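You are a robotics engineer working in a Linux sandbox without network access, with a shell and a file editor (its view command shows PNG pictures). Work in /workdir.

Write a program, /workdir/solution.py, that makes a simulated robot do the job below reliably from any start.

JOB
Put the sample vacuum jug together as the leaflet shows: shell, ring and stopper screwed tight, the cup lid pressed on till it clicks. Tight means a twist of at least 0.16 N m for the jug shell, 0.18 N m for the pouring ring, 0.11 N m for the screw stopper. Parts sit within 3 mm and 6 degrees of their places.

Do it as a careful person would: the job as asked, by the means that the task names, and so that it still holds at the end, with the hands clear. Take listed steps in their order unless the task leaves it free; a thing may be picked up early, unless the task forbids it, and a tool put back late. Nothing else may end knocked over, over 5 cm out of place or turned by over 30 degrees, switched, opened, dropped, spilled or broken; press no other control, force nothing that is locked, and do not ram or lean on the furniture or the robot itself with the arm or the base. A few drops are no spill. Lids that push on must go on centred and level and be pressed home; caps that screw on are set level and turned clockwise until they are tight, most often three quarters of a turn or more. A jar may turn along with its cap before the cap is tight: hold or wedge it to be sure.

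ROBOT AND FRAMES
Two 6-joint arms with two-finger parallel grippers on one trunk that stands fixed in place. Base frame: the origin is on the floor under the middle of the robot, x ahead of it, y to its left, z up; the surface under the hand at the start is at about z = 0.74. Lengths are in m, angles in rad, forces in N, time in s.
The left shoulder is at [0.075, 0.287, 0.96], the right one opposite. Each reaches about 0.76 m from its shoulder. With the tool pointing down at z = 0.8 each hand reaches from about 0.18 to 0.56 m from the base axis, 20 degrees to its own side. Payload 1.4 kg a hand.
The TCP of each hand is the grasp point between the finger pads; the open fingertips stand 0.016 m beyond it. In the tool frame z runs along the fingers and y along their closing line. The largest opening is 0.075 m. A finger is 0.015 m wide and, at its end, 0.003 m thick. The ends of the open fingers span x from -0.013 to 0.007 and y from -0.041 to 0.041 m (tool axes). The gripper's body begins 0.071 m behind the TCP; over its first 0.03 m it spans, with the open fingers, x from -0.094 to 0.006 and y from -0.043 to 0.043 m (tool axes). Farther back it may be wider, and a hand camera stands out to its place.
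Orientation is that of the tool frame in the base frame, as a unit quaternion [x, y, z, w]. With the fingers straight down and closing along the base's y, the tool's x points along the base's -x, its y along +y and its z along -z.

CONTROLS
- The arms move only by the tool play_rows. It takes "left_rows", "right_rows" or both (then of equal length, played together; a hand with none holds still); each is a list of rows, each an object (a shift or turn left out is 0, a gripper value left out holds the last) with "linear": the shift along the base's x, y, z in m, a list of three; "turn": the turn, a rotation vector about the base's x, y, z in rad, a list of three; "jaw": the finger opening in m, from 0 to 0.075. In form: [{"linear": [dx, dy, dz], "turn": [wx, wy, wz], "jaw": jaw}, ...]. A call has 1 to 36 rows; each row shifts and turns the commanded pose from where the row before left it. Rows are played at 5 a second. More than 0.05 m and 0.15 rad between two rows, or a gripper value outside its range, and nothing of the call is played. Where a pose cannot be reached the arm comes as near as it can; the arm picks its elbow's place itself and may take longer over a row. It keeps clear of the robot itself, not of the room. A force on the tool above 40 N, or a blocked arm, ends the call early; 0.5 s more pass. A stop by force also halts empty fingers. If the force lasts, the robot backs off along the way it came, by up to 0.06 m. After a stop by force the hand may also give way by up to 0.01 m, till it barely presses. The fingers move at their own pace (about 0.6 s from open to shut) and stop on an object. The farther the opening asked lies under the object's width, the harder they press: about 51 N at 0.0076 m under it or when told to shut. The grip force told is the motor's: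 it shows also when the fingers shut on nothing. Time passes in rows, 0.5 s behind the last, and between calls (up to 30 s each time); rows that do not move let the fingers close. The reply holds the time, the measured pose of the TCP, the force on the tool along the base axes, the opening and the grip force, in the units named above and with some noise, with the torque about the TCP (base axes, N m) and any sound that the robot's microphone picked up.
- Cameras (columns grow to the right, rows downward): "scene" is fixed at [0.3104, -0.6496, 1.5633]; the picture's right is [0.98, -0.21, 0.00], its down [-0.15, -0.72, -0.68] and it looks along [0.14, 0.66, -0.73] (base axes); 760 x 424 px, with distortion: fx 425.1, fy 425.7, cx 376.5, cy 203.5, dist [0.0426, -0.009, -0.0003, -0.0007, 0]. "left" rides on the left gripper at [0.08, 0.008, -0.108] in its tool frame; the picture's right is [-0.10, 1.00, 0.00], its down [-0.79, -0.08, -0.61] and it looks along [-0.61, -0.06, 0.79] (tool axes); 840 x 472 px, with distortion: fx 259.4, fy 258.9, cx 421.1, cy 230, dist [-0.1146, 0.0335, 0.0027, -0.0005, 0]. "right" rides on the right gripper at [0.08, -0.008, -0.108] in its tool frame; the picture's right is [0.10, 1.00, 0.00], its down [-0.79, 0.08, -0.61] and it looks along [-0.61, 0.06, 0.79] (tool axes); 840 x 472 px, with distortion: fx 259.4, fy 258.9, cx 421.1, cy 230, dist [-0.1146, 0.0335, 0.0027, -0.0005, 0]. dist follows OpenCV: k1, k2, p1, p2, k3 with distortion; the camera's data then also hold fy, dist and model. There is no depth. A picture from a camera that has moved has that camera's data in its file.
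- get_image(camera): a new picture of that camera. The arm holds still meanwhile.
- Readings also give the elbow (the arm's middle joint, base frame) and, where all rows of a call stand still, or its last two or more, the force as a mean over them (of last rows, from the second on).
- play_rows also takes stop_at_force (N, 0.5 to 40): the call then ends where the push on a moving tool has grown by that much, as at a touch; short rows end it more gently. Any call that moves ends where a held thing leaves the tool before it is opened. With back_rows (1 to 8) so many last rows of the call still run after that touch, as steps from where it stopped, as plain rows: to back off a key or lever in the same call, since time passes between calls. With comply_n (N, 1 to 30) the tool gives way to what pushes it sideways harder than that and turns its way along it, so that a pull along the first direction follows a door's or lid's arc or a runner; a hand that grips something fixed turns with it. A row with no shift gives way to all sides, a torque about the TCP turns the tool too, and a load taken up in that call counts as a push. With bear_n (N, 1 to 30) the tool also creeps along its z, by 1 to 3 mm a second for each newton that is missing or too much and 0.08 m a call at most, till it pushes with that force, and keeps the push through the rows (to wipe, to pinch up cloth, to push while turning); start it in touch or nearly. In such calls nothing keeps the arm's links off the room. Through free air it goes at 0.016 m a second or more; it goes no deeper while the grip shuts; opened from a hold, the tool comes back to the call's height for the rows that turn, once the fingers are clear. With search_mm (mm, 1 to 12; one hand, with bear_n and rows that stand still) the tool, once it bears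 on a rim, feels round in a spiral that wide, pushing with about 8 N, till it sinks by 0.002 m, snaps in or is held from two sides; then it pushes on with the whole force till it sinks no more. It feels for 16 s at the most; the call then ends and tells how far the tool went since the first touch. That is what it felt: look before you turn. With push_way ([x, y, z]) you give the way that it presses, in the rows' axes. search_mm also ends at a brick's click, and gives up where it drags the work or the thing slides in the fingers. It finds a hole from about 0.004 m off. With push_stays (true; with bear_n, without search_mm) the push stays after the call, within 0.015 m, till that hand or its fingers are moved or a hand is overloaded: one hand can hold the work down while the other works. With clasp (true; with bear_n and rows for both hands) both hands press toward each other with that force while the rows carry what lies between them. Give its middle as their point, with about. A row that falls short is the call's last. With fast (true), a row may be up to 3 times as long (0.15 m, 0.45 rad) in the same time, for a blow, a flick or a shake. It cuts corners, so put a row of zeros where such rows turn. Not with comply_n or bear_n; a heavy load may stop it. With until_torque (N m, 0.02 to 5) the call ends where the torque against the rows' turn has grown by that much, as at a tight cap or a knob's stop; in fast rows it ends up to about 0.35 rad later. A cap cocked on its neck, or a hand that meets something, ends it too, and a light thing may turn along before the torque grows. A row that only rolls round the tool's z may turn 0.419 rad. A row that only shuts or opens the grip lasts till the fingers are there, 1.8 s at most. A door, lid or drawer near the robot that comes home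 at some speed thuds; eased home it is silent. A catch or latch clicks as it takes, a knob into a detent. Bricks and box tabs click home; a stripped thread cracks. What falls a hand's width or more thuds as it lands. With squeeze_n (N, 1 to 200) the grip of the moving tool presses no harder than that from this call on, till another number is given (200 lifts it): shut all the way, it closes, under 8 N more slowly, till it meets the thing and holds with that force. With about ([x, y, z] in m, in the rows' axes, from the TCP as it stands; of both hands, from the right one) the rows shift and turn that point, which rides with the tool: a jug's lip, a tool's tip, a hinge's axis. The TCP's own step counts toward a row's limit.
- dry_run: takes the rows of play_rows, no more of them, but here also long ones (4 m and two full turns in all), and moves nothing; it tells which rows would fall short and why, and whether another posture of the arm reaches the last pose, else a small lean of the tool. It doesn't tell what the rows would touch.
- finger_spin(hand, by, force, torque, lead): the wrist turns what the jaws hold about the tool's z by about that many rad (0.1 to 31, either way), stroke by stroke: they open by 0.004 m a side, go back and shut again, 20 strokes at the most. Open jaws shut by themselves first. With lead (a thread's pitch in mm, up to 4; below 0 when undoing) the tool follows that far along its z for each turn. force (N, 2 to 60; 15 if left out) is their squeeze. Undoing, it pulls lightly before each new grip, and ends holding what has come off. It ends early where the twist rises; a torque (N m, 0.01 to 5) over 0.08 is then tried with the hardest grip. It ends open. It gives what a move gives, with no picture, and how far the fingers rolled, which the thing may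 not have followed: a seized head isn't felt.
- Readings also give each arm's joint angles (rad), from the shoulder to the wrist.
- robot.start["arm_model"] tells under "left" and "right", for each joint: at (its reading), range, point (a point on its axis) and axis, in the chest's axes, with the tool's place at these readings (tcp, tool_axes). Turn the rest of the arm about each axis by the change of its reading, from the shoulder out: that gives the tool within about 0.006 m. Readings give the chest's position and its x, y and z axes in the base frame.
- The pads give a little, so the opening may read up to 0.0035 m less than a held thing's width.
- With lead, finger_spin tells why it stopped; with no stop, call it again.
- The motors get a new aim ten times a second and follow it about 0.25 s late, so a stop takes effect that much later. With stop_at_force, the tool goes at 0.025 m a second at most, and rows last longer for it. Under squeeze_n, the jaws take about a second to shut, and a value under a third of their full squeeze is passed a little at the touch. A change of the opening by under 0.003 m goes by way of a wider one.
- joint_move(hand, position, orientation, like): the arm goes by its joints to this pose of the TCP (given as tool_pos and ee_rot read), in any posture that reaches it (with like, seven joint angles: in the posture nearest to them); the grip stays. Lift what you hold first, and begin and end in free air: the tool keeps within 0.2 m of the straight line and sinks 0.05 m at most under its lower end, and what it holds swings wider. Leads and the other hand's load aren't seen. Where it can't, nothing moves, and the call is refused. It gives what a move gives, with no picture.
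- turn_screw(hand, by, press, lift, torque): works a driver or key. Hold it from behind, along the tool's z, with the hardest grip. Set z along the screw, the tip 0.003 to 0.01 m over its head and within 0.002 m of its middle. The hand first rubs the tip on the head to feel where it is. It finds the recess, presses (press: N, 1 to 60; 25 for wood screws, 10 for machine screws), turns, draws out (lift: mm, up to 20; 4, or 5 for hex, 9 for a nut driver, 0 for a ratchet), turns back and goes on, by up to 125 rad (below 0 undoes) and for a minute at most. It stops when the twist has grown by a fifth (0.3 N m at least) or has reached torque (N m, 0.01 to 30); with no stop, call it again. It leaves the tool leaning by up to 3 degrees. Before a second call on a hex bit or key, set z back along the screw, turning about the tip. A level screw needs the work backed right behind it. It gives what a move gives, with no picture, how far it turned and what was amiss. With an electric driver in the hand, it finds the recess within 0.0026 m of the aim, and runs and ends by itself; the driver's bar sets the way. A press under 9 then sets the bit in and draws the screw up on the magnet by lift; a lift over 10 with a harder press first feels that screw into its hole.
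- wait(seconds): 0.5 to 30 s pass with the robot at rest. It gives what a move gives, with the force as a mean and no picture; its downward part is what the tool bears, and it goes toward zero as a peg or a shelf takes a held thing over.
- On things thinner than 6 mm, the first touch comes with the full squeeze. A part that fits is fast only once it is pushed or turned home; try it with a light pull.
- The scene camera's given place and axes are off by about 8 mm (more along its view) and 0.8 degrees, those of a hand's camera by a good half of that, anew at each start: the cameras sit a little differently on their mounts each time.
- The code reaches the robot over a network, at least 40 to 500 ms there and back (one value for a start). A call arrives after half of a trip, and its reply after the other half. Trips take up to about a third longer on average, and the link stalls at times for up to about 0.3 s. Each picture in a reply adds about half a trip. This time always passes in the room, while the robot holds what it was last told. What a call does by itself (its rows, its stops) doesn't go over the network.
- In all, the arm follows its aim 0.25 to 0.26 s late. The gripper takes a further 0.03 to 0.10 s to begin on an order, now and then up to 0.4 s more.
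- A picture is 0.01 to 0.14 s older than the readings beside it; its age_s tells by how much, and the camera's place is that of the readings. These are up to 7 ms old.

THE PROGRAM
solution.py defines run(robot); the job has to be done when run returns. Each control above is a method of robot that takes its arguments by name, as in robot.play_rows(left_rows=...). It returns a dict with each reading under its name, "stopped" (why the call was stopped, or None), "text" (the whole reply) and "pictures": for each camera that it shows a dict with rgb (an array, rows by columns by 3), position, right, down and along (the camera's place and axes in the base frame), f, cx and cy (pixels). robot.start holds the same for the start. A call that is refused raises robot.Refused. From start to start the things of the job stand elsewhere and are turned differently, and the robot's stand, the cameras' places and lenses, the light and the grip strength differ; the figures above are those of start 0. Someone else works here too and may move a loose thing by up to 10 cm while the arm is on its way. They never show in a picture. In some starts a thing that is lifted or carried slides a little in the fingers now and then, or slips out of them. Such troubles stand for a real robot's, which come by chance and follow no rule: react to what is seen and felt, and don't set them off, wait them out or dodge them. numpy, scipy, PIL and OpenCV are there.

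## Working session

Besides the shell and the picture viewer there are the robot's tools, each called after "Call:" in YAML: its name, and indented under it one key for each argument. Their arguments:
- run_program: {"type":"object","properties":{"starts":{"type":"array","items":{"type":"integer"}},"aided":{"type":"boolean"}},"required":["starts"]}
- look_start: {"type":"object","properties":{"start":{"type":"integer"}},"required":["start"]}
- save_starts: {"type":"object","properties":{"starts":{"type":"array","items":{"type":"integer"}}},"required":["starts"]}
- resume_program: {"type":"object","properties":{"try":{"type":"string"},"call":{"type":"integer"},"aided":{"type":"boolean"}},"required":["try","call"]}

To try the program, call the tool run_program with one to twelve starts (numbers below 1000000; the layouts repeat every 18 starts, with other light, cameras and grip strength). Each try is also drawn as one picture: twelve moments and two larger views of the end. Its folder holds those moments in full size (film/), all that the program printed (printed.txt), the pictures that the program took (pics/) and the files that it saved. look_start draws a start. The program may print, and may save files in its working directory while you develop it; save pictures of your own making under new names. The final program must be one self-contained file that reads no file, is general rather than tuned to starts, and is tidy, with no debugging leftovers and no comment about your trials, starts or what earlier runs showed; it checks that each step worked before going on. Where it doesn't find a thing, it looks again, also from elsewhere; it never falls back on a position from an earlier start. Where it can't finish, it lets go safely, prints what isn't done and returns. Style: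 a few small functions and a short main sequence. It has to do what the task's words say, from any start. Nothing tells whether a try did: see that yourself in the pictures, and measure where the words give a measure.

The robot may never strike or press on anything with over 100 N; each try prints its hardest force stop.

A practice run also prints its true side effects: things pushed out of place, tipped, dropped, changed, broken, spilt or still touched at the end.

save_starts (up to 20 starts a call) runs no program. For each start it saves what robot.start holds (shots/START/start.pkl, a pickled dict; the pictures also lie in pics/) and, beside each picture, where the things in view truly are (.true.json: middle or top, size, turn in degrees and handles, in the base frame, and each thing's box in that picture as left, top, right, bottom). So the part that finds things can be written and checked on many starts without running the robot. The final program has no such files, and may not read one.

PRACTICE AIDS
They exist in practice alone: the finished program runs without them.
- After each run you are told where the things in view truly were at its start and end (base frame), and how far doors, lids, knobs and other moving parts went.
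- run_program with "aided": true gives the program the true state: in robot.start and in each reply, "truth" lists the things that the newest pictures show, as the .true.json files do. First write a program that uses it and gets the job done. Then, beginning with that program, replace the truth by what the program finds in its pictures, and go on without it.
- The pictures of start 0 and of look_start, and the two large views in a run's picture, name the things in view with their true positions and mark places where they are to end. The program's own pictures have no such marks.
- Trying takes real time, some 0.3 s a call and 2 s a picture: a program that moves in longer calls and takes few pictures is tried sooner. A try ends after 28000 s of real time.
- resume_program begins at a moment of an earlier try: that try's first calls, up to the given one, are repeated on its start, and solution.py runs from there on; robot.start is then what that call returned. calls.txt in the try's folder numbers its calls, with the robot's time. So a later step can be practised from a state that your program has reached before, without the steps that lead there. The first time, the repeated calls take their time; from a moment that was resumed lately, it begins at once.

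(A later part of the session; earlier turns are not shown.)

```bash
cd /workdir; cat src/c_vision.py src/d_arm.py
```

```text
# ---------------------------------------------------------------- seeing

# One finger in the tool frame (mm, y from its pad outwards): its pointed end and its root.
FINGER = [np.array(piece) * MM for piece in (
    [(7, 0, 15.3), (-6, 0, 15.3), (7, 2.5, 15.3), (-6, 2.5, 15.3), (7, 0, -12), (7, 7, -12), (-27, 0, -12), (-20, 7, -12)],
    [(7, 0, -12), (7, 7, -12), (-27, 0, -12), (-20, 7, -12), (7, 23, -50), (7, 25, -71), (7, 3, -71), (-66, 3, -63), (-45, 24, -71)])]
FINGER_EDGE = np.array([(-39.9, 0.5, -28.3), (-6.7, -0.5, 14.3), (5.9, -0.2, 15.1), (6.7, 2.5, 14.8), (7.2, 7, -12.7), (7.5, 22.4, -50.2)]) * MM
PALM = np.array(list(itertools.product((8, -94), (-50, 50), (-63, -100)))) * MM


def sample(image, pixels):
    flat = pixels.reshape(-1, 2).astype(np.float32)
    rows = np.resize(flat, (len(flat) // 4096 + 1, 4096 if len(flat) > 4095 else len(flat) + 1, 2))
    values = cv2.remap(image, rows, None, cv2.INTER_LINEAR, borderMode=cv2.BORDER_REPLICATE)
    return values.reshape(-1, *image.shape[2:])[:len(flat)].reshape(*pixels.shape[:-1], *image.shape[2:])


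def camera_pose(picture):
    pose = shift(*picture["position"])
    pose[:3, :3] = Rotation.from_matrix(np.array([picture[k] for k in ("right", "down", "along")]).T).as_matrix()
    return pose


class View:
    """One picture of a hand camera, with the joint angles at which it was taken."""

    def __init__(self, arm, picture):
        self.arm, self.rgb, self.width = arm, picture["rgb"], arm.width
        self.wobble, self.doubt, self.blockers = np.zeros(6), WOBBLE, []
        self.q = joints_for(arm.side, camera_pose(picture) @ inverse(arm.given_mount))
        self.focal = np.array([picture["f"], picture.get("fy", picture["f"])], np.float32)
        self.centre = np.array([picture["cx"] - 0.8, picture["cy"] - 1.0], np.float32)
        self.lens = [float(k) for k in picture.get("dist", np.zeros(4))[:4]]
        self.mask = self.gripper_mask()

    @property
    def pose(self):
        return nudged(self.arm.tool_at(self.q) @ self.arm.mount, self.wobble)

    def effect(self):
        """How the camera's pose changes with each of the arm's errors."""
        pose, errors, columns = self.pose, self.arm.errors, []
        for change in np.eye(len(errors)) * 1e-5:
            self.arm.set_errors(errors + change)
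            columns.append(gap(pose, self.pose) / 1e-5)
        self.arm.set_errors(errors)
        return np.array(columns).T

    def colours(self, blur):
        """The picture with its greys made neutral and of middle brightness."""
        return cv2.GaussianBlur((self.rgb * self.arm.gain).astype(np.float32), (0, 0), blur)

    def pixels(self, local):
        """Pixels of points in the camera's frame; far off the picture where they are not in front."""
        k1, k2, p1, p2 = self.lens
        depth = np.maximum(local[..., 2], 1e-3)
        x, y = np.clip(local[..., 0] / depth, -4, 4), np.clip(local[..., 1] / depth, -4, 4)
        r2 = x * x + y * y
        scale = 1 + r2 * (k1 + k2 * r2) + 2 * (p1 * y + p2 * x)
        return np.stack([x * scale + p2 * r2, y * scale + p1 * r2], -1) * self.focal + self.centre

    def project(self, points):
        return self.pixels(carry(inverse(self.pose).astype(points.dtype), points))

    def rays(self, pixels):
        """The directions in which the pixels look."""
        flat = (pixels - self.centre) / self.focal
        rays = np.c_[flat, np.ones(len(flat))]
        for _ in range(8):
            rays[:, :2] += 0.7 * (pixels - self.pixels(rays)) / self.focal
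        return rays @ self.pose[:3, :3].T

    def gripper_mask(self):
        mask = np.zeros(self.rgb.shape[:2], np.uint8)
        fingers = [(piece + (0, self.width / 2, 0)) * (1, side, 1) for piece in FINGER for side in (1, -1)]
        for corners in fingers + [PALM]:
            hull = cv2.convexHull(self.pixels(carry(inverse(self.arm.mount), corners)).round().astype(np.int32))
            cv2.fillConvexPoly(mask, hull, 1)
        mask[[0, -1]] = mask[:, [0, -1]] = 1
        return cv2.dilate(mask, cv2.getStructuringElement(cv2.MORPH_ELLIPSE, (7, 7)))

    def uncovered(self, pieces):
        """Where the picture shows neither the gripper nor the hull of any of the pieces."""
        mask = self.mask.copy()
        for piece in pieces:
            cv2.fillConvexPoly(mask, cv2.convexHull(self.project(piece).round().astype(np.int32)), 1)
        return cv2.dilate(mask, np.ones((7, 7))) == 0

    def shows(self, pixels):
        return sample(self.mask, pixels) == 0

    def sees(self, points, things):
        """Which of the points are in the picture and hidden neither by the gripper nor by the things."""
        eye, seen = self.pose[:3, 3], self.shows(self.project(points))
        for thing in [*self.blockers, *things]:
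            if seen.any():
                seen[seen] = ~thing.hides(points[seen] + MM * unit(eye - points[seen]), eye)
        return seen

    def outline(self, thing, pose, others=(), spacing=3):
        """Outline of the thing at pose, without what the gripper or the others hide."""
        eye = self.pose[:3, 3]
        step = max(1.5 * MM, spacing * np.linalg.norm(eye - pose[:3, 3]) / self.focal[0])
        points, tangents = thing.outline(eye, step, pose)
        seen = self.sees(points, [other for other in dict.fromkeys(others) if other is not thing])
        return points[seen], tangents[seen]

    def edges(self, points, tangents, reach):
        """The strongest edges across each outline point: offsets (px), strengths (0 to 1) and px per m."""
        back = inverse(self.pose)
        local = carry(back, points)
        at = self.pixels(local)
        along = unit(self.pixels(local + 1e-4 * tangents @ back[:3, :3].T) - at)
        across = along[:, ::-1] * (1, -1)
        gain = np.stack([((self.pixels(local + 1e-5 * axis) - at) * across).sum(1) / 1e-5 for axis in back[:3, :3].T], 1)
        steps = np.arange(-reach - 1, reach + 1.1, 0.5)
        line = at[:, None] + steps[:, None] * across[:, None]
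        light = (self.colours(0.6) / 128) ** 2
        light = np.mean([sample(light, line + k * along[:, None]) for k in (-1, 0, 1)], 0)
        slope = np.linalg.norm(light[:, 2:] - light[:, :-2], axis=2)
        before, peak, after = slope[:, :-2], slope[:, 1:-1], slope[:, 2:]
        offsets = steps[2:-2] + np.clip(0.25 * (before - after) / np.minimum(before - 2 * peak + after, -1e-9), -0.5, 0.5)
        contrast = 64 * peak / np.sqrt(light[:, 2:-2].mean(2) + 0.02)
        contrast *= (peak >= before) & (peak > after) & self.shows(line[:, 2:-2])
        best = np.argsort(-contrast, 1)[:, :6]
        return np.take_along_axis(offsets, best, 1), np.clip((np.take_along_axis(contrast, best, 1) - 4) / 14, 0, 1), gain

    def edge_distances(self):
        """For each of eight directions, how far (in quarter pixels) each pixel is from an edge that runs that way."""
        image = np.sqrt(self.colours(0.9) + 8) * 100
        slopes = [cv2.Sobel(image, -1, *way) for way in ((1, 0), (0, 1))]
        strongest = np.hypot(*slopes).argmax(2)[..., None]
        dx, dy = (np.take_along_axis(slope, strongest, 2)[..., 0] for slope in slopes)
        grain = np.median(np.hypot(dx, dy))
        edges = cv2.Canny(dx.astype(np.int16), dy.astype(np.int16), 30 + 2 * grain, 60 + 3 * grain, L2gradient=True) * (self.mask == 0) > 0
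        way = np.arctan2(dx, -dy) * (8 / np.pi)
        return np.array([np.minimum(4 * cv2.distanceTransform((~edges | (np.abs((way - i + 4) % 8 - 4) > 0.9)).astype(np.uint8), cv2.DIST_L2, 3), 255)
                         for i in range(8)]).astype(np.uint8)


def colour_match(rgb, colour):
    """From 0 to 1: how well balanced pixels match a named colour."""
    r, g, b = np.moveaxis(rgb, -1, 0) + 6
    warm, yellow, bright = (r - g) / (r + g), (g - b) / (g + b), (r + g + b) / 3
    margins = {"teal": [(-warm - 0.06) / 0.08, (yellow + 0.13) / 0.04],
               "red": [(warm - 0.17) / 0.08, (warm - yellow - 0.05) / 0.08],
               "wood": [(warm - 0.04) / 0.04, (yellow - 0.1) / 0.06, (yellow - warm + 0.02) / 0.04],
               "black": [(115 - bright) / 30, (0.14 - np.abs(warm)) / 0.06],
               "grey": [(0.14 - np.abs(warm)) / 0.06, (0.16 - yellow) / 0.06]}[colour]
    return np.clip(np.min(margins, 0), 0, 1).astype(np.float32)


def settle(offsets, strengths, jacobian, prior, reach, tries=0):
    """The step that lays the outline points on edges; it is expected near prior, with a spread of one."""
    def weigh(moved, width):
        return strengths * np.exp(-0.5 * ((offsets - moved[:, None]) / width) ** 2)

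    def descend(step, widest):
        for width in np.repeat([w for w in (12, 8, 5, 3, 2, 1.3, 0.8) if w <= widest], 5):
            moved = jacobian @ step
            votes = weigh(moved, width)
            total = votes.sum(1)
            weight = total / (total + 0.15) / (2 * width) ** 2
            miss = (votes * offsets).sum(1) / (total + 1e-9) - moved
            normal = jacobian.T @ (jacobian * weight[:, None]) + np.eye(len(step))
            step = step + 1.4 * np.linalg.solve(normal, jacobian.T @ (weight * miss) + prior - step)
        return step

    def score(step, width):
        return np.log1p(weigh(jacobian @ step, width).sum(1) / 0.15).sum() / 4 - 0.5 * ((step - prior) ** 2).sum()

    seeds = sorted(prior + RANDOM.normal(size=(tries, len(prior))), key=lambda seed: -score(seed, 2.0))
    found = [descend(np.zeros(len(prior)), reach / 2)] + [descend(seed, 2) for seed in seeds[:5]]
    return max(found, key=lambda step: score(step, 0.8))


def rigid_jacobian(points, gain, origin):
    return np.c_[gain, np.cross(points - origin, gain)]


def doubt(shifts, turns, frame=np.eye(4), origin=None):
    """How far (mm, degrees) a pose at origin may be off along and about the axes of frame, as a matrix of steps."""
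    axes, lever = frame[:3, :3], np.zeros(3) if origin is None else origin - frame[:3, 3]
    return np.block([[axes, np.cross(axes.T, lever).T], [np.zeros((3, 3)), axes]]) * np.r_[np.ones(3) * shifts * MM, np.ones(3) * turns * DEG]


def adjust(views, doubts, reaches, others=(), arms=(), tries=0, riders=()):
    """Moves the things in doubts, within their doubt, until their outlines match the views.

    Each view may wobble a little, and the errors of the arms that are given are fitted along.
    The riders also go along with the first of the things.
    Returns, for each thing, the share of its outline that lies on edges.
    """
    things, starts = list(doubts), [thing.pose for thing in doubts]
    first_view = len(ARM_DOUBT) * len(arms)
    first_thing = first_view + 6 * len(views)
    state = np.concatenate([arm.errors / ARM_DOUBT for arm in arms] + [view.wobble / view.doubt for view in views] + [np.zeros(6 * len(things))])
    for reach in reaches:
        rows = []
        for i, view in enumerate(views):
            effect = view.effect() * ARM_DOUBT if arms else None
            for j, thing in enumerate(things):
                points, tangents = view.outline(thing, thing.pose, [*things, *others], 5 if arms else 3)
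                if len(points) > 5:
                    offsets, strengths, gain = view.edges(points, tangents, reach)
                    jacobian, camera = np.zeros((len(points), len(state))), -rigid_jacobian(points, gain, view.pose[:3, 3])
                    if arms:
                        jacobian[:, len(ARM_DOUBT) * arms.index(view.arm):][:, :len(ARM_DOUBT)] = camera @ effect
                    jacobian[:, first_view + 6 * i:][:, :6] = camera * view.doubt
                    for k in (j, 0)[:1 + (thing in riders)]:
                        jacobian[:, first_thing + 6 * k:][:, :6] = rigid_jacobian(points, gain, things[k].pose[:3, 3]) @ doubts[things[k]]
                    rows.append((offsets, strengths, jacobian, np.full((len(points), 1), j)))
        if not rows:
            return dict.fromkeys(things, 0.0)
        offsets, strengths, jacobian, owners = (np.vstack(column) for column in zip(*rows))
        step = settle(offsets, strengths, jacobian, -state, reach, tries * (reach > 4))
        state = state + step
        for arm, errors in zip(arms, state[:first_view].reshape(-1, len(ARM_DOUBT))):
            arm.set_errors(errors * ARM_DOUBT)
        for view, wobble in zip(views, state[first_view:first_thing].reshape(-1, 6)):
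            view.wobble = wobble * view.doubt
        for thing, start, change in zip(things, starts, state[first_thing:].reshape(-1, 6)):
            thing.pose = nudged(start, doubts[thing] @ change)
        for thing in riders:
            thing.pose = things[0].pose @ inverse(starts[0]) @ thing.pose
    hits = (strengths * (np.abs(offsets - (jacobian @ step)[:, None]) < 1.0)).max(1)
    return {thing: hits[owners[:, 0] == j].sum() / ((owners == j).sum() + 10) for j, thing in enumerate(things)}


# ---------------------------------------------------------------- calibrating the arms

# Doubt in an arm's joint zeros, its foot's place, its camera's place and axes relative to the fingers, and its foot's tilt.
ARM_DOUBT = np.r_[np.array([0.6, 0.3, 0.25, 4, 4, 4]) * DEG, np.array([3, 3, 3, 0.3, 0.3, 0.3]) * MM, np.full(5, 0.3 * DEG)]
MOUNT_DOUBT = np.r_[np.array([3, 3, 8]) * MM, np.full(3, 0.3 * DEG)]
WOBBLE = np.r_[np.full(3, 0.4 * MM), np.full(3, 0.08 * DEG)]


def balance(arm, views):
    """Finds the gains that make the greys in the arm's pictures neutral and of middle brightness."""
    arm.gain = 128 / np.maximum(np.median([np.percentile(view.rgb[:300], 65, axis=(0, 1)) for view in views], 0), 20)


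def fit_mount(arm, views):
    """Finds where the camera sits on the gripper from the edges of the fingers in its pictures."""
    lines = [(a * (1, side, 1), b * (1, side, 1)) for side in (1, -1)
             for a, b in itertools.pairwise(FINGER_EDGE + (0, views[0].width / 2, 0))]
    points, tangents = np.array([(a + (b - a) * f, unit(b - a)) for a, b in lines
                                 for f in np.linspace(0.15, 0.85, 2 + int(np.linalg.norm(b - a) / 0.003))]).transpose(1, 0, 2)
    state = np.zeros(6)
    for view in views:
        view.mask[:] = 0
    for reach, tries in ((24, 600), (6, 0), (3, 0)):
        rows = []
        for view in views:
            tool, camera = arm.tool_at(view.q), view.pose
            offsets, strengths, gain = view.edges(carry(tool, points), tangents @ tool[:3, :3].T, reach)
            rows.append((offsets, strengths, -rigid_jacobian(carry(inverse(arm.mount), points), gain @ camera[:3, :3], 0) * MOUNT_DOUBT))
        state = state + settle(*(np.vstack(column) for column in zip(*rows)), -state, reach, tries)
        arm.mount = arm.seen_mount = arm.given_mount @ nudged(np.eye(4), state * MOUNT_DOUBT)
    for view in views:
        view.mask = view.gripper_mask()


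def rough_calibration(views, arms):
    """First figures for the wrists' errors and the board's place, from where the wooden post shows."""
    sightings = []
    for view in views:
        wood = ((colour_match(view.colours(1.5), "wood") > 0.5) & (view.mask == 0)).astype(np.uint8)
        count, labels, stats, middles = cv2.connectedComponentsWithStats(wood)
        for i in 1 + np.flatnonzero(stats[1:, 4] > 600):
            cut = view.mask[cv2.dilate((labels == i).astype(np.uint8), np.ones((5, 5))) > 0].any()
            sightings.append((view, middles[i], 12 if cut else 3))
    places = np.array(list(itertools.product(np.arange(0.2, 0.9, 0.01), np.arange(-0.7, 0.7, 0.01), [BOARD_Z + 0.045])))
    apart = np.array([np.linalg.norm(view.project(places) - middle, axis=1) for view, middle, _ in sightings]).reshape(-1, len(places))
    best = np.exp(-0.5 * (apart / 30) ** 2).sum(0).argmax()
    sightings = list(itertools.compress(sightings, apart[:, best] < 80))
    if len(sightings) < 4:
        raise Trouble("the work board is not in sight")

    def misses(x):
        for arm, errors in zip(arms, x[2:].reshape(2, 3)):
            arm.set_errors(np.r_[0, 0, 0, errors, np.zeros(11)])
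        seen = np.ravel([(view.project(np.array([*x[:2], BOARD_Z + 0.045])) - middle) / doubt for view, middle, doubt in sightings])
        return np.r_[seen / (1 + seen ** 2 / 4) ** 0.25, x[2:] / (3 * DEG)]

    x = least_squares(misses, np.r_[places[best, :2], np.zeros(6)], x_scale=0.01).x
    misses(x)
    return Board(shift(*(x[:2] - FIXTURES["post"]), BOARD_Z))


# ---------------------------------------------------------------- one arm

def balls(places, radius):
    return np.c_[np.array(list(places), float), np.full(len(places), radius)] * MM


# The arm as balls (x, y, z, radius), in the frames of its links.
FINGER_BALLS = np.vstack([balls([(x, 1.5, z) for x, z in ((5, 14), (0, 14), (-5, 14), (5, 7), (-3, 5), (-11, 6))], 1.8),
                          balls([(x, 3.2, z) for x, z in ((3.5, -2), (-6, -3), (-15, -3), (3.5, -11), (-9, -12), (-23, -12))], 3.5),
                          balls([(x, 7, -25) for x in (1, -14, -30)], 6.5), balls([(x, 10, -40) for x in (-2, -22, -42)], 10),
                          balls([(x, 14, -60) for x in (-4, -30, -55, -80)], 14)])
GRIPPER_BALLS = np.vstack([balls(list(itertools.product((-10, -44, -78), (-34, 0, 34), [-82])), 21),
                           balls([(-44, 0, z) for z in (-110, -140, -170, -195)], 36),
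                           balls([(x, 0, -119) for x in (0, 20, 40, 60)], 11)])
CAMERA_BALLS = balls([(0, 0, -12)], 21)
WRIST_BALLS = balls([(-58, 0, 0), (-78, 0, 0), (-45, 0, -40)], 42)
LINK_BALLS = balls([(0, 0, z) for z in range(0, 260, 42)], 48)
COLUMN_BALLS = balls([(0, 0, z) for z in range(760, 980, 40)], 60)
STIFFNESS = np.array([80, 80, 80, 10, 10, 10])  # of the joints, N m / rad


class Arm:
    """One arm. Poses are true ones: the calibrated errors of its readings are allowed for."""

    def __init__(self, robot, name):
        self.robot, self.name, self.side = robot, name, SIDE[name]
        self.read(robot.start)
        self.command, self.trim = self.reading, np.zeros(6)
        self.held, self.grip, self.gain, self.heard = None, None, np.ones(3), ""
        self.given_mount = self.seen_mount = inverse(self.reading) @ camera_pose(robot.start["pictures"][name])
        self.set_errors(np.zeros(len(ARM_DOUBT)))
        self.finder = View(self, robot.start["pictures"][name])

    def set_errors(self, errors):
        home = np.array([0, 0.4, 1.8, 0.94, np.pi / 2, 0])
        self.errors = errors
        tilted = nudged(np.eye(4), np.r_[0, 0, 0, errors[15:] + FOOT_TILT, 0])
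        self.foot = shift(*(errors[6:9] + (links(self.side, home)[-1] - tilted @ links(self.side, home + errors[:6] + sag(home))[-1])[:3, 3])) @ tilted
        self.mount = nudged(np.eye(4), errors[9:15]) @ self.seen_mount

    def read(self, reply):
        self.reply = reply
        self.reading = shift(*reply[self.name + "_tool_pos"])
        rough = links(self.side, np.delete(reply[self.name + "_joint angles"], 2))[-1]
        self.reading[:3, :3] = rough[:3, :3]
        self.q = joints_for(self.side, self.reading)
        self.width = reply[self.name + "_width"]
        self.force, self.moment = np.array(reply[self.name + "_contact_force"]), np.array(reply[self.name + "_moment"])

    def tool_at(self, q):
        return self.foot @ links(self.side, q + self.errors[:6] + sag(q))[-1]

    @property
    def tool(self):
        return self.tool_at(self.q)

    def joints(self, tool):
        q = joints_for(self.side, inverse(self.foot) @ tool) - self.errors[:6]
        return q - sag(q)

    def slack(self, tool):
        """How far (rad) the arm is from its joint limits, from being straight and from folding over its shoulder."""
        q = self.joints(tool)
        true = q + self.errors[:6]
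        return min((np.minimum(q, true) - JOINT_LOW).min(), (JOINT_HIGH - np.maximum(q, true)).min(),
                   (q[2] - FOREARM_BEND - 0.18) / 2, 8 * (outreach(q) - 0.06))

    def body(self, q, width):
        """The arm at joint angles q as three sets of balls: its gripper, its wrist and forearm, and the rest."""
        shoulder, elbow, _, hand, tool = (self.foot @ link for link in links(self.side, q + self.errors[:6] + sag(q)))
        fingers = [(FINGER_BALLS + (0, width / 2, 0, 0)) * (1, side, 1, 1) for side in (1, -1)]
        gripper, camera, wrist, forearm, upper_arm, column = (np.c_[carry(frame, group[:, :3]), group[:, 3]] for frame, group in (
            (tool, np.vstack([*fingers, GRIPPER_BALLS])), (tool @ self.given_mount, CAMERA_BALLS), (hand, WRIST_BALLS),
            (elbow, LINK_BALLS), (shoulder, LINK_BALLS), (shift(0.06, 0.3 * self.side), COLUMN_BALLS)))
        return np.vstack([gripper, camera]), np.vstack([wrist, forearm]), np.vstack([upper_arm, column])

    def play(self, commands, jaw=None, rest=0):
        """Plays commanded poses as rows, then some rows at rest."""
        rows = []
        for command in commands:
            step, self.command = gap(self.command, command), command
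            rows.append({"linear": step[:3].tolist(), "turn": step[3:].tolist()})
        rows += [{} for _ in range(rest)]
        if jaw is not None:
            rows[0]["jaw"] = float(np.clip(jaw, 0, 0.075))
        for first in range(0, len(rows), 36):
            self.read(self.robot.play_rows(**{self.name + "_rows": rows[first:first + 36]}))
            self.heard += str(self.reply.get("heard") or "")
            if self.reply.get("heard"): log("HEARD", self.reply["heard"]) #D
            if self.held:
                self.held.pose = self.tool @ self.grip
            if self.reply["stopped"] or "out of reach" in self.reply["text"]:
                self.command, self.trim = self.reading, np.zeros(6)
                log("STOP", self.reply["text"].split("\n")[:2], self.q) #D
                raise Trouble(f"the {self.name} arm was stopped: {self.reply['stopped'] or 'a pose is out of reach'}")

    def swing(self, waypoints, pace=1.0, **options):
        """Goes through the joint angles in waypoints on straight lines in joint space."""
        commands, q = [], joints_for(self.side, self.command)
        for goal in waypoints:
            fine = [links(self.side, q + (goal - q) * f)[-1] for f in np.linspace(0, 1, 9)]
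            steps = np.array([gap(a, b) for a, b in zip(fine, fine[1:])])
            size = max(np.linalg.norm(steps[:, :3], axis=1).max() / 0.042, np.linalg.norm(steps[:, 3:], axis=1).max() / 0.13)
            commands += [links(self.side, q + (goal - q) * f)[-1] for f in np.linspace(0, 1, int(8 * size / pace) + 2)[1:]]
            commands.append(commands[-1])
            q = goal
        self.trim = np.zeros(6)
        self.play(commands, **options)

    def aim(self, tool, press=0.0):
        """The command that, with the trim found so far, holds the tool pose and presses down by some newtons."""
        q = self.joints(nudged(tool, self.trim))
        levers = np.array([links(self.side, q + step)[-1][2, 3] - links(self.side, q - step)[-1][2, 3] for step in np.eye(6) * 1e-4]) / 2e-4
        return links(self.side, q - press * levers / STIFFNESS)[-1]

    def glide(self, tool, step=0.02, press=0.0, **options):
        """Goes straight to the tool pose."""
        move = gap(self.command, self.aim(tool, press))
        count = 1 + int(max(np.linalg.norm(move[:3]) / step, np.linalg.norm(move[3:]) / 0.1))
        self.play([nudged(self.command, move * (i + 1) / count) for i in range(count)], **options)

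    def miss(self, tool, point):
        """The step still to go to the tool pose, for a point in the tool's frame."""
        return gap(self.tool @ shift(*point), tool @ shift(*point))

    def servo(self, tool, point, tolerance, limit=0.02):
        """Goes to the tool pose and trims the command, by limit at most, until the point is there; returns the miss."""
        bounds = self.trim + np.outer([-1, 1], np.repeat([limit, limit / 0.2], 3))
        for attempt in range(13):
            self.glide(tool)
            miss = self.miss(tool, point)
            crooked = np.linalg.norm(miss[3:]) > 0.5 * DEG and attempt < 4
            if np.linalg.norm(miss[:3]) < tolerance * (1 + attempt / 8) and not crooked or attempt == 12:
                return miss
            twist = miss[3:] * crooked
            self.trim = np.clip(self.trim + 0.65 * np.r_[miss[:3] - np.cross(twist, tool[:3, :3] @ point), twist], *bounds)

    def preview(self, q):
        """A view, only good for telling what would be in the picture at joint angles q."""
        self.finder.q = q
        return self.finder

    def look(self):
        return View(self, self.robot.get_image(camera=self.name)["pictures"][self.name])
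```

```bash
cd /workdir; cat src/e_find.py src/f_plan.py
```

```text
# ---------------------------------------------------------------- finding the parts

# Joint angles, the same for either arm, that hold the hand well above everything on the table.
SURVEY = np.array([(-0.54, 0.14, 1.52, 1.38, 1.52, -0.54), (-0.24, 0.45, 1.15, 1.13, 1.75, -0.77), (0.22, 0.62, 0.88, 1.35, 1.6, -0.6),
                   (0.65, 0.35, 1.25, 1.10, 1.80, 0.98), (0.92, 0.40, 1.28, 1.38, 1.60, -0.38), (0.42, 0.06, 1.68, 1.38, 1.25, 0.30),
                   (-0.05, -0.22, 1.75, 1.28, 1.19, -1.1)])
PARKED = np.array([-0.93, -0.07, 1.72, 1.30, 1.57, -0.42])
FOUND = 0.45  # the least match at which a search has found a part
SIGHTS = unit(np.array([way for way in itertools.product(range(-3, 4), repeat=3) if np.abs(way).max() == 3], np.float32))


class Search:
    """Looks for one part in some views, among the things that are known; it rests lift above the table."""

    def __init__(self, part, views, known, lift):
        self.part, self.views, self.board, self.lift = part, views, known[0], lift
        self.skin = (part.skin - part.middle)[RANDOM.permutation(len(part.skin))[:150]].astype(np.float32)
        self.templates = np.array([self.template(sight) for sight in SIGHTS], np.float32)
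        self.edge_maps = [view.edge_distances() for view in views]
        pieces = [piece for thing in known for piece in thing.pieces()]
        self.free = [view.uncovered(pieces) for view in views]
        self.colour = [colour_match(view.colours(1.2), COLOURS[part.name]) for view in views]
        self.seeds = np.vstack([self.sightings(*maps, pieces + self.board.margins()) for maps in zip(views, self.edge_maps, self.colour)])

    def template(self, sight):
        """Outline points seen from one side, the same a little farther along the outline, and some surface points."""
        points, tangents = self.part.outline(self.part.middle + 0.33 * sight, self.part.radius / 8, np.eye(4))
        picks = np.linspace(0, len(points) - 1, 44).astype(int)
        return np.vstack([points[picks] - self.part.middle, (points + MM * tangents)[picks] - self.part.middle, self.skin[:12]])

    def sightings(self, view, edge_map, colour, explained):
        """Places over the table at which the view may show an unexplained edge of the part."""
        rows, columns = np.nonzero((edge_map.min(0) == 0) & (cv2.dilate(colour, np.ones((3, 3))) * view.uncovered(explained) > 0.5))
        rays, eye = view.rays(np.c_[columns, rows]), view.pose[:3, 3]
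        heights = TABLE_Z + RANDOM.uniform(0, 0.01 + self.part.size * 1.4, len(rays))
        places = eye + rays * ((heights - eye[2]) / np.minimum(rays[:, 2], -1e-3))[:, None]
        return places[self.board.on_table(places)]

    def drop(self, turns, middles):
        """Lowers or raises the middles until the part, turned so, rests on what is below."""
        points = self.skin @ turns.transpose(0, 2, 1) + middles[:, None]
        middles[:, 2] += (self.board.floor(points) - points[..., 2]).max(1) + self.lift
        return turns.astype(np.float32), middles.astype(np.float32)

    def scores(self, turns, middles, blur):
        """How well the part, turned and placed so, agrees with the edges and colours in the views."""
        closeness = np.exp(-0.5 * (np.arange(256) / 4 / blur) ** 2).astype(np.float32)
        total = weights = 0
        for view, edge_map, free, colour in zip(self.views, self.edge_maps, self.free, self.colour):
            camera = view.pose.astype(np.float32)
            sights = (((camera[:3, 3] - middles)[:, None] @ turns)[:, 0] @ SIGHTS.T).argmax(1)
            local = (middles - camera[:3, 3]) @ camera[:3, :3]
            pixels = view.pixels(self.templates[sights] @ (turns.transpose(0, 2, 1) @ camera[:3, :3]) + local[:, None])
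            along = pixels[:, 44:88] - pixels[:, :44]
            way = np.rint(np.arctan2(along[..., 1], along[..., 0]) * (8 / np.pi)).astype(int)
            columns, rows = (np.clip(pixels[..., i] + 0.5, 0, free.shape[1 - i] - 1).astype(int) for i in (0, 1))
            at = rows[:, :44], columns[:, :44]
            agree = closeness[edge_map[(way % 8, *at)]] - 0.7 * closeness[edge_map[((way + 4) % 8, *at)]]
            nearness = 1 / np.linalg.norm(local, axis=1)
            total = total + (agree * free[at]).mean(1) * (0.15 + colour[rows[:, 88:], columns[:, 88:]].mean(1)) * nearness
            weights = weights + free[at].mean(1) * nearness
        return total / (weights + 3)

    def guesses(self, turns, spin):
        """The best poses, well apart, in which the part could rest; turns are its likely attitudes, spin their doubt."""
        if not len(self.seeds):
            return []
        middles = RANDOM.choice(self.seeds, len(turns)) - turns.apply(RANDOM.choice(self.skin, len(turns)))
        for blur, count in ((5, 120), (4, 80), (3, 60), (2.5, 40), (2, 30), (1.5, 20), (1.5, 4)):
            batches = zip(*(np.array_split(rows, 1 + len(rows) // 1000) for rows in (turns.as_matrix(), middles)))
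            order = np.argsort(-np.concatenate([self.scores(*self.drop(*batch), blur) for batch in batches]))[:3000]
            kinds, best = np.c_[middles / 0.015, turns.apply(UP) / 0.4, turns.apply((self.part.middle[0] / 0.01, 0, 0))], []
            while len(order) and len(best) < count:
                best.append(order[0])
                order = order[np.linalg.norm(kinds[order] - kinds[order[0]], axis=1) > 1]
            picks = np.repeat(best, 30)
            noise = RANDOM.normal(size=(len(picks), 6)) * RANDOM.uniform(0.3, 1, (len(picks), 1)) * (np.arange(len(picks)) % 30 > 0)[:, None] * blur
            middles, turns = middles[picks] + noise[:, :3] * 2 * MM, Rotation.from_rotvec(noise[:, 3:] * spin) * turns[picks]
        return [nudged(np.eye(4), np.r_[middle, way]) @ shift(*-self.part.middle) for middle, way in zip(middles[::30], turns[::30].as_rotvec())]


def attitudes(part, tip):
    """Random attitudes in which the part may rest, a round one tipped over by tip, and the doubt in them."""
    if part.name == "handle":
        return Rotation.random(30000, RANDOM), np.full(3, 0.06)
    yaws = RANDOM.uniform(-np.pi, np.pi, 5000 + int(7000 * np.sin(tip)))
    return Rotation.from_euler("ZY", np.c_[yaws, np.full(len(yaws), tip)]), np.array([0.02, 0.02, 0.06])


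def colour_share(part, views, others):
    """How much of the part's place has its colour in the views."""
    shares, skin = [], carry(part.pose, part.skin[::3])
    for view in views:
        pixels = view.project(skin)[view.sees(skin, [other for other in others if other is not part])]
        shares += list(colour_match(sample(view.colours(0.8), pixels), COLOURS[part.name]))
    return np.sum(shares) / (len(shares) + 1)


def lies(part, pose):
    """Whether a round part at pose is on its side."""
    return bool(part.name != "handle" and 45 * DEG < lean(pose) < 135 * DEG)


def upturned(part, pose):
    """Whether a short part at pose stands on its head."""
    return bool(part.name in REVERSIBLE and lean(pose) >= 135 * DEG)


def end_for_end(part):
    return shift(z=part.height) @ turn(0, np.pi)


def refit(part, views, others, reach=12, tilt=1.5):
    """Corrects the pose of a part at rest; returns how well it matches, from 0 to 1."""
    middle = shift(*carry(part.pose, part.middle))
    spin = tilt * (part.name == "handle" or lies(part, part.pose)) * 2
    spread = doubt(np.array([reach / 2.5, reach / 2.5, 2]), np.array([tilt, tilt, spin]), middle, part.pose[:3, 3])
    match = adjust(views, {part: spread}, (reach, 4, 2.5), others, tries=200)[part]
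    return match * min(1, colour_share(part, views, others) / 0.45)


def come_to_rest(part, board):
    """Stands a part that is nearly upright, and clear of the board's edge, flat on the table or the board."""
    inside, low = board.inside(part.pose[:3, 3]), part.pose[2, 3] < BOARD_Z + 8 * MM
    if low and lean(part.pose) < 5 * DEG and part.name != "handle" and not -part.radius - 2 * MM < inside < 2 * MM:
        middle = carry(part.pose, part.middle)
        part.pose = aligned(part.pose, UP)
        part.pose[:3, 3] = *middle[:2], board.floor(middle)


def nearest(views, part):
    middle = carry(part.pose, part.middle[None])
    showing = [view for view in views if view.shows(view.project(middle))[0]]
    return sorted(showing, key=lambda view: np.linalg.norm(view.pose[:3, 3] - middle))[:7]


def best_fit(part, poses, views, others, tilt=6):
    """Sets the part to the pose, near one of the given ones, that best matches the nearest views; returns that match."""
    found = [(0, part.pose)]
    for part.pose in poses:
        found.append((refit(part, nearest(views, part), others, 7, tilt), part.pose))
    log("  fit", part.name, np.round([m for m, _ in found[1:]], 2)) #D
    match, part.pose = max(found, key=lambda pair: pair[0])
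    return match


def tell_ends(part, views, others):
    """Turns the part's pose end for end if that explains more of the edges in the views; returns the match."""
    found = []
    for pose in (part.pose, part.pose @ end_for_end(part)):
        match = best_fit(part, [pose], views, others)
        length = sum(len(view.outline(part, part.pose, others)[0]) for view in nearest(views, part))
        found.append(((match - 0.3) * length / (1.2 if upturned(part, pose) else 1), match, part.pose))
    log("  fit ends", part.name, [(round(e), round(m, 2), round(lean(p) / DEG)) for e, m, p in found]) #D
    _, match, part.pose = max(found, key=lambda option: option[0])
    return match


def find(part, views, others, lift=0.0):
    """Searches the table for the part, upright, on its side and upside down, and sets its pose; returns how well it matches."""
    search = Search(part, views, others, lift)
    for tip, enough in ((0, FOUND + 0.1), (90 * DEG, FOUND), (180 * DEG, 0)):
        earlier = [] if part.pose is None else [part.pose]
        match = best_fit(part, earlier + search.guesses(*attitudes(part, tip)), views, others)
        if match > enough:
            break
    return tell_ends(part, views, others) if part.name in REVERSIBLE and match > 0.3 else match


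# ---------------------------------------------------------------- planning

# Where a part can be held: the width there, its middle's distance from the axis, and the heights for the fingertips (mm).
GRIPS = {"base": [(4.5, 44.6, 12.5, 14)], "cushion": [(58, 0, 2.5, 5)], "liner": [(34.5, 0, 137, 148)], "seal": [(45, 0, 3, 5)],
         "shell": [(51.5, 0, 146, 156)], "handle": [(62, 0, 1, 6)], "ring": [(59, 0, 7, 13), (44, 0, 22.5, 23)],
         "stopper": [(37.5, 0, 32.5, 36)], "cup": [(54, 0, 15, 26)]}
UPTURNED_GRIPS = {"cushion": [(58, 0, 2.5, 4)], "ring": [(59, 0, 11, 18)], "stopper": [(27, 0, 22, 32)], "cup": [(54, 0, 8, 18)]}
PAD = np.array([0, 0, 10 * MM])  # the middle of the fingertips in the tool frame
HOVER = 0.05
Grasp = collections.namedtuple("Grasp", "arm grip width")  # grip: the part's pose in the tool frame
Way = collections.namedtuple("Way", "cost grasp goal")


def raised(pose, height):
    return shift(z=height) @ pose


def backed(tool, distance):
    return tool @ shift(z=-distance)


def spun(pose, count=24):
    return np.array([pose @ turn(2, angle) for angle in np.linspace(0, 2 * np.pi, count, endpoint=False)])


def opening(width, room):
    return min(width + 2 * room, 0.075)


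def grip_on(yaw, tilt, aside, height):
    """The grip on an upright part, with the fingers turned by yaw and leaning by tilt, their ends at height."""
    height = height + 5.5 * MM * abs(np.cos(tilt)) + 7 * MM * abs(np.sin(tilt))
    return inverse(turn(2, yaw) @ shift(0, aside, height) @ turn(1, np.pi - tilt) @ shift(*-PAD))


def round_grip(part, pose):
    """A random grip across the part's axis, the width between the fingers, and how poor a hold it is.

    A part that stands on its head is taken at a slant, so that it can be laid on its side.
    """
    rows, end, tilt = GRIPS[part.name], np.eye(4), RANDOM.choice([RANDOM.uniform(-110, 110), RANDOM.uniform(0, 45)]) * DEG
    if upturned(part, pose):
        rows, end, tilt = UPTURNED_GRIPS[part.name], end_for_end(part), RANDOM.uniform(45, 70) * DEG
    row, shallow = RANDOM.integers(len(rows)), RANDOM.uniform()
    width, aside, low, high = np.array(rows[row]) * MM
    grip = grip_on(RANDOM.uniform(-np.pi, np.pi), tilt, aside * RANDOM.choice([-1, 1]), low + shallow * (high - low))
    return grip @ end, width, 8 * (np.hypot(1, (tilt - 15 * DEG) / (70 * DEG)) - 1) + shallow + 2 * row


def bow_grip(pose):
    """The same for the bow of the handle that lies at pose; the fingers mostly close level."""
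    i, shallow, slant = RANDOM.integers(len(BOW) - 1), RANDOM.uniform(), RANDOM.uniform(-70, 70) * DEG
    roll = RANDOM.normal() * RANDOM.choice([0.08, 0.7])
    along = unit(BOW[i + 1] - BOW[i]) * RANDOM.choice([-1, 1])
    across = unit(np.cross(pose[2, :3], along))
    frame = shift(*(BOW[i] + RANDOM.uniform(0.3, 1) * (BOW[i + 1] - BOW[i])))
    frame[:3, :3] = np.c_[-along, across, np.cross(across, along)]
    tool = (frame @ turn(0, roll) @ shift(z=(11 - 7 * shallow) * MM) @ turn(1, slant)
            @ shift(np.clip(slant / 0.3, -1, 1) * 6.5 * MM, 0, -15.3 * MM))
    return inverse(tool), 2 * BOW_RADIUS, 0.5 + 0.5 * i + shallow + abs(slant) + abs(roll)


def rolled(part, pose, grip):
    """The pose of a part on its side, rolled so that the fingers come from above; any other pose as it is."""
    if not lies(part, pose):
        return pose
    return pose @ turn(2, np.arctan2(-pose[2, 1], -pose[2, 0]) - np.arctan2(grip[2, 1], grip[2, 0]))


def strain(arm, tool, height=0.0):
    """How awkward a tool pose is for the arm; infinite if it, or the way to it from height above, is out of reach."""
    slack, q = arm.slack(tool), arm.joints(tool)
    if slack < 0.07 or height and min(arm.slack(raised(tool, height + 0.015)), arm.slack(backed(tool, HOVER))) < 0.03:
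        return np.inf
    return 0.03 / slack ** 1.5 + 0.25 * q[5] ** 2 + (q[4] - np.pi / 2) ** 2


def arrivals(part, grasp, goals, height, limit):
    """The goals that the grasp reaches with less strain than limit, as (strain, index, pose); the easiest comes first."""
    poses = [rolled(part, goal, grasp.grip) for goal in goals if limit > 0]
    efforts = [strain(grasp.arm, pose @ inverse(grasp.grip), height) for pose in poses]
    return sorted(option for option in zip(efforts, itertools.count(), poses) if option[0] < limit)


def crowding(leeway):
    return np.inf if leeway < 2 * MM else (max(0.016 - leeway, 0) / 0.005) ** 2


def apart(some, others):
    return (cdist(some[:, :3], others[:, :3]) - some[:, 3:] - others[:, 3]).min()


class Bench:
    """The arms and what is known of the things around them."""

    def __init__(self, robot):
        self.robot, self.arms = robot, [Arm(robot, name) for name in SIDE]
        self.board, self.parts = None, {}
        self.jug, self.fastened = [], []

    @property
    def things(self):
        return [self.board, *self.parts.values()]

    def other(self, arm):
        return self.arms[arm is self.arms[0]]

    def over_jug(self, pose):
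        return bool(self.jug) and np.linalg.norm((pose - self.jug[0].pose)[:2, 3]) < 0.04

    def room(self, arm, tool, part, width):
        """How far the fingers can open on each side of the part without coming close to anything else."""
        for room in (0.012, 0.008, 0.006):
            distances = self.distances(arm, arm.joints(tool), opening(width, room))
            if all(distance > 2 * MM for thing, distance in distances.items() if thing not in (part, "ground")):
                return room
        return 0.004

    def move_jug(self, step):
        for part in self.jug:
            part.pose = shift(*step) @ part.pose

    def distances(self, arm, q, width, held=None, grip=None):
        """How far the arm at joint angles q, with what it holds, is from each thing, the ground and the robot."""
        gripper, forearm, rest = arm.body(q, width)
        if held:
            skin = carry(arm.tool_at(q) @ grip, held.skin)
            gripper = np.vstack([gripper, np.c_[skin, np.zeros(len(skin))]])
        moving, other = np.vstack([gripper, forearm]), self.other(arm)
        return {**{thing: (thing.distance(moving[:, :3]) - moving[:, 3]).min() for thing in self.things if thing is not held},
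                "ground": (self.board.ground(moving[:, :3]) - moving[:, 3]).min(),
                "robot": min(apart(gripper, rest) - 0.018, apart(moving, np.vstack(other.body(other.q, other.width))) - 0.01)}

    def clearance(self, arm, q, width, held=None, grip=None):
        return min(self.distances(arm, q, width, held, grip).values())

    def leeway(self, grasp, part, pose, height=HOVER):
        """The room to spare when the open fingers come to the part at pose and lift it by height."""
        arm, grip, width = grasp
        tool, lying, least = pose @ inverse(grip), part.pose, np.inf
        part.pose = pose
        close = ["ground", part, *(self.jug if self.over_jug(pose) else ())]
        for way, held in [(backed(tool, d), None) for d in (0, 0.012, 0.028, HOVER)] + [(raised(tool, h), part) for h in np.arange(height, 0, -0.025)]:
            distances = self.distances(arm, arm.joints(way), opening(width, 0.006 if self.over_jug(pose) else 0.012))
            least = min(least, *(distance for thing, distance in distances.items() if thing not in close or distance < 0 and thing is not held))
            if least < 0:
                break
        part.pose = lying
        return least

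    def grasps(self, part, pose, count):
        """Of some random grasps, those that are in reach at pose, with their cost."""
        for _ in range(count):
            grip, width, cost = bow_grip(pose) if part.name == "handle" and RANDOM.uniform() < 0.7 else round_grip(part, pose)
            tool = pose @ inverse(grip)
            for arm in self.arms if tool[2, 2] < -0.2 else ():
                effort = strain(arm, tool, HOVER)
                if effort < np.inf:
                    yield cost + effort, Grasp(arm, grip, width)

    def plan(self, part, pose, goals, height=HOVER, counts=(2000, 6000, 30000), limit=np.inf, onward=lambda index: 0):
        """The cheapest way, if any costs less than limit, to take the part from pose to one of the goals.

        The goal is entered from height above, and onward tells the cost of going on from it. More and more
        grasps are tried until one is good.
        """
        best = Way(limit, None, None)
        for count in counts:
            tried = 0
            for start, grasp in sorted(self.grasps(part, pose, count), key=lambda option: option[0]):
                if start >= best.cost or tried > count ** 0.5:
                    break
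                start += crowding(self.leeway(grasp, part, pose))
                ends = arrivals(part, grasp, goals, height, best.cost - start)
                tried += bool(ends)
                for end, index, goal in ends:
                    cost = start + end
                    if cost < best.cost and (cost := cost + crowding(self.leeway(grasp, part, goal, height))) < best.cost:
                        best = min(best, Way(cost + onward(index), grasp, goal), key=lambda way: way.cost)
            if len(counts) > 1: log("plan", part.name, count, tried, round(best.cost, 2)) #D
            if best.cost < 3:
                break
        return best

    def free_spots(self, part, spread, count):
        """Places on the table, well apart, where the part has spread all round and both arms reach it; the best comes first."""
        spots = np.array(list(itertools.product(np.arange(0.26, 0.56, 0.01), np.arange(-0.4, 0.6, 0.01), [0])))
        spots[:, 2] = self.board.floor(spots)
        pieces = [piece for thing in self.things if thing is not part for piece in thing.pieces()]
        others = np.vstack([*pieces, *self.board.margins(), [(0.16, y, 0) for y in spots[:100, 1]]])
        room = cdist(spots[:, :2], others[:, :2]).min(1) - spread
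        reach = cdist(spots[:, :2], [(0.06, 0.3), (0.06, -0.3)])
        cost = np.where(room > 0.008, reach.max(1) + 4 * np.maximum(0.28 - reach.min(1), 0) + 3 * np.maximum(0.055 - room, 0), np.inf)
        best = []
        while len(best) < count and cost.min() < np.inf:
            best.append(spots[cost.argmin()])
            cost[np.linalg.norm(spots - best[-1], axis=1) < 0.1] = np.inf
        return best

    def viewpoints(self, arm, point, subjects):
        """Joint angles at which the arm's camera sees the subjects around point from two different sides."""
        skin = np.vstack([carry(thing.pose, thing.skin) for thing in subjects])
        skin = RANDOM.choice(skin[np.linalg.norm(skin - point, axis=1) < 0.12], 80)
        other, options, chosen = self.other(arm), [], []
        obstacles = [Balls(np.vstack(other.body(other.q, other.width))), *(thing for thing in self.things if thing not in subjects)]
        for spread in np.linspace(0.5, 1.5, 4000):
            bearing, (down, farther, twist) = RANDOM.uniform(-0.4, 2.4) * -arm.side, RANDOM.normal(size=3) * spread
            sight = tool_pose(point, bearing, (65 - 8 * down) * DEG) @ shift(z=-0.2 - 0.06 * abs(farther))
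            camera = sight @ turn(2, twist + np.pi / 2) @ turn(0, RANDOM.uniform(-0.55, -0.15)) @ turn(1, RANDOM.uniform(-0.7, 0.7))
            options.append((strain(arm, camera @ inverse(arm.mount)) / 2 + (down ** 2 + farther ** 2) / 2, bearing, camera @ inverse(arm.mount)))
        while len(chosen) < 2:
            best = 12, None, None
            for cost, bearing, tool in sorted(options, key=lambda option: option[0]):
                if cost < best[0]:
                    q = arm.joints(tool)
                    cost += 8 * (1 - arm.preview(q).shows(arm.preview(q).project(skin)).mean())
                    if cost < best[0] and self.clearance(arm, q, 0.075) > 0.025:
                        cost += 8 * np.any([thing.hides(skin, arm.preview(q).pose[:3, 3]) for thing in obstacles], 0).mean()
                        best = min(best, (cost, bearing, q), key=lambda option: option[0])
            log("  viewpoint", arm.name, round(best[0], 2), best[1] and round(best[1] / DEG), best[2]) #D
            if best[2] is None:
                break
            chosen.append(best[2])
            options = [(cost + 5 * np.cos(bearing - best[1]) ** 2, bearing, tool) for cost, bearing, tool in options]
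        return chosen

    def travel(self, arm, goal, jaw=None):
        """Takes the arm through free air to the joint angles goal."""
        def clearance(q):
            return self.clearance(arm, q, max(arm.width, jaw or 0), arm.held, arm.grip)

        def free(a, b):
            count = int(np.abs(b - a).max() / 0.04) + 2
            return all(outreach(q) > 0.05 and clearance(q) > min(0.02, *(room + 0.04 * np.abs(q - end).max() for end, room in ends))
                       for q in RANDOM.permutation(np.linspace(a, b, count)[1:-1]))

        def ways():
            yield [] if free(start, goal) else None
            outward, inward = [], []
            for spread in np.linspace(0.15, 0.7, 500):
                via = start + (goal - start) * RANDOM.uniform() + spread * RANDOM.normal((0, -0.4, -0.6, 0, 0, 0))
                if arm.slack(arm.tool_at(via)) > 0.05 and np.allclose(arm.joints(arm.tool_at(via)), via, atol=0.01) and clearance(via) > 0.03:
                    out, back = free(start, via), free(via, goal)
                    outward, inward = outward + [via] * out, inward + [via] * back
                    yield [via] if out and back else None
                    yield from ([via, end] for end in inward[-6:] if out and free(via, end))
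                    yield from ([first, via] for first in outward[-6:] if back and free(first, via))

        start = arm.q
        ends = [(end, clearance(end) - 0.002) for end in (start, goal)]
        way = next((way for way in ways() if way is not None), None)
        if way is None:
            raise Trouble("no free way for the arm")
        arm.swing([*way, goal], pace=0.6 if arm.held else 1.0, jaw=jaw)
```

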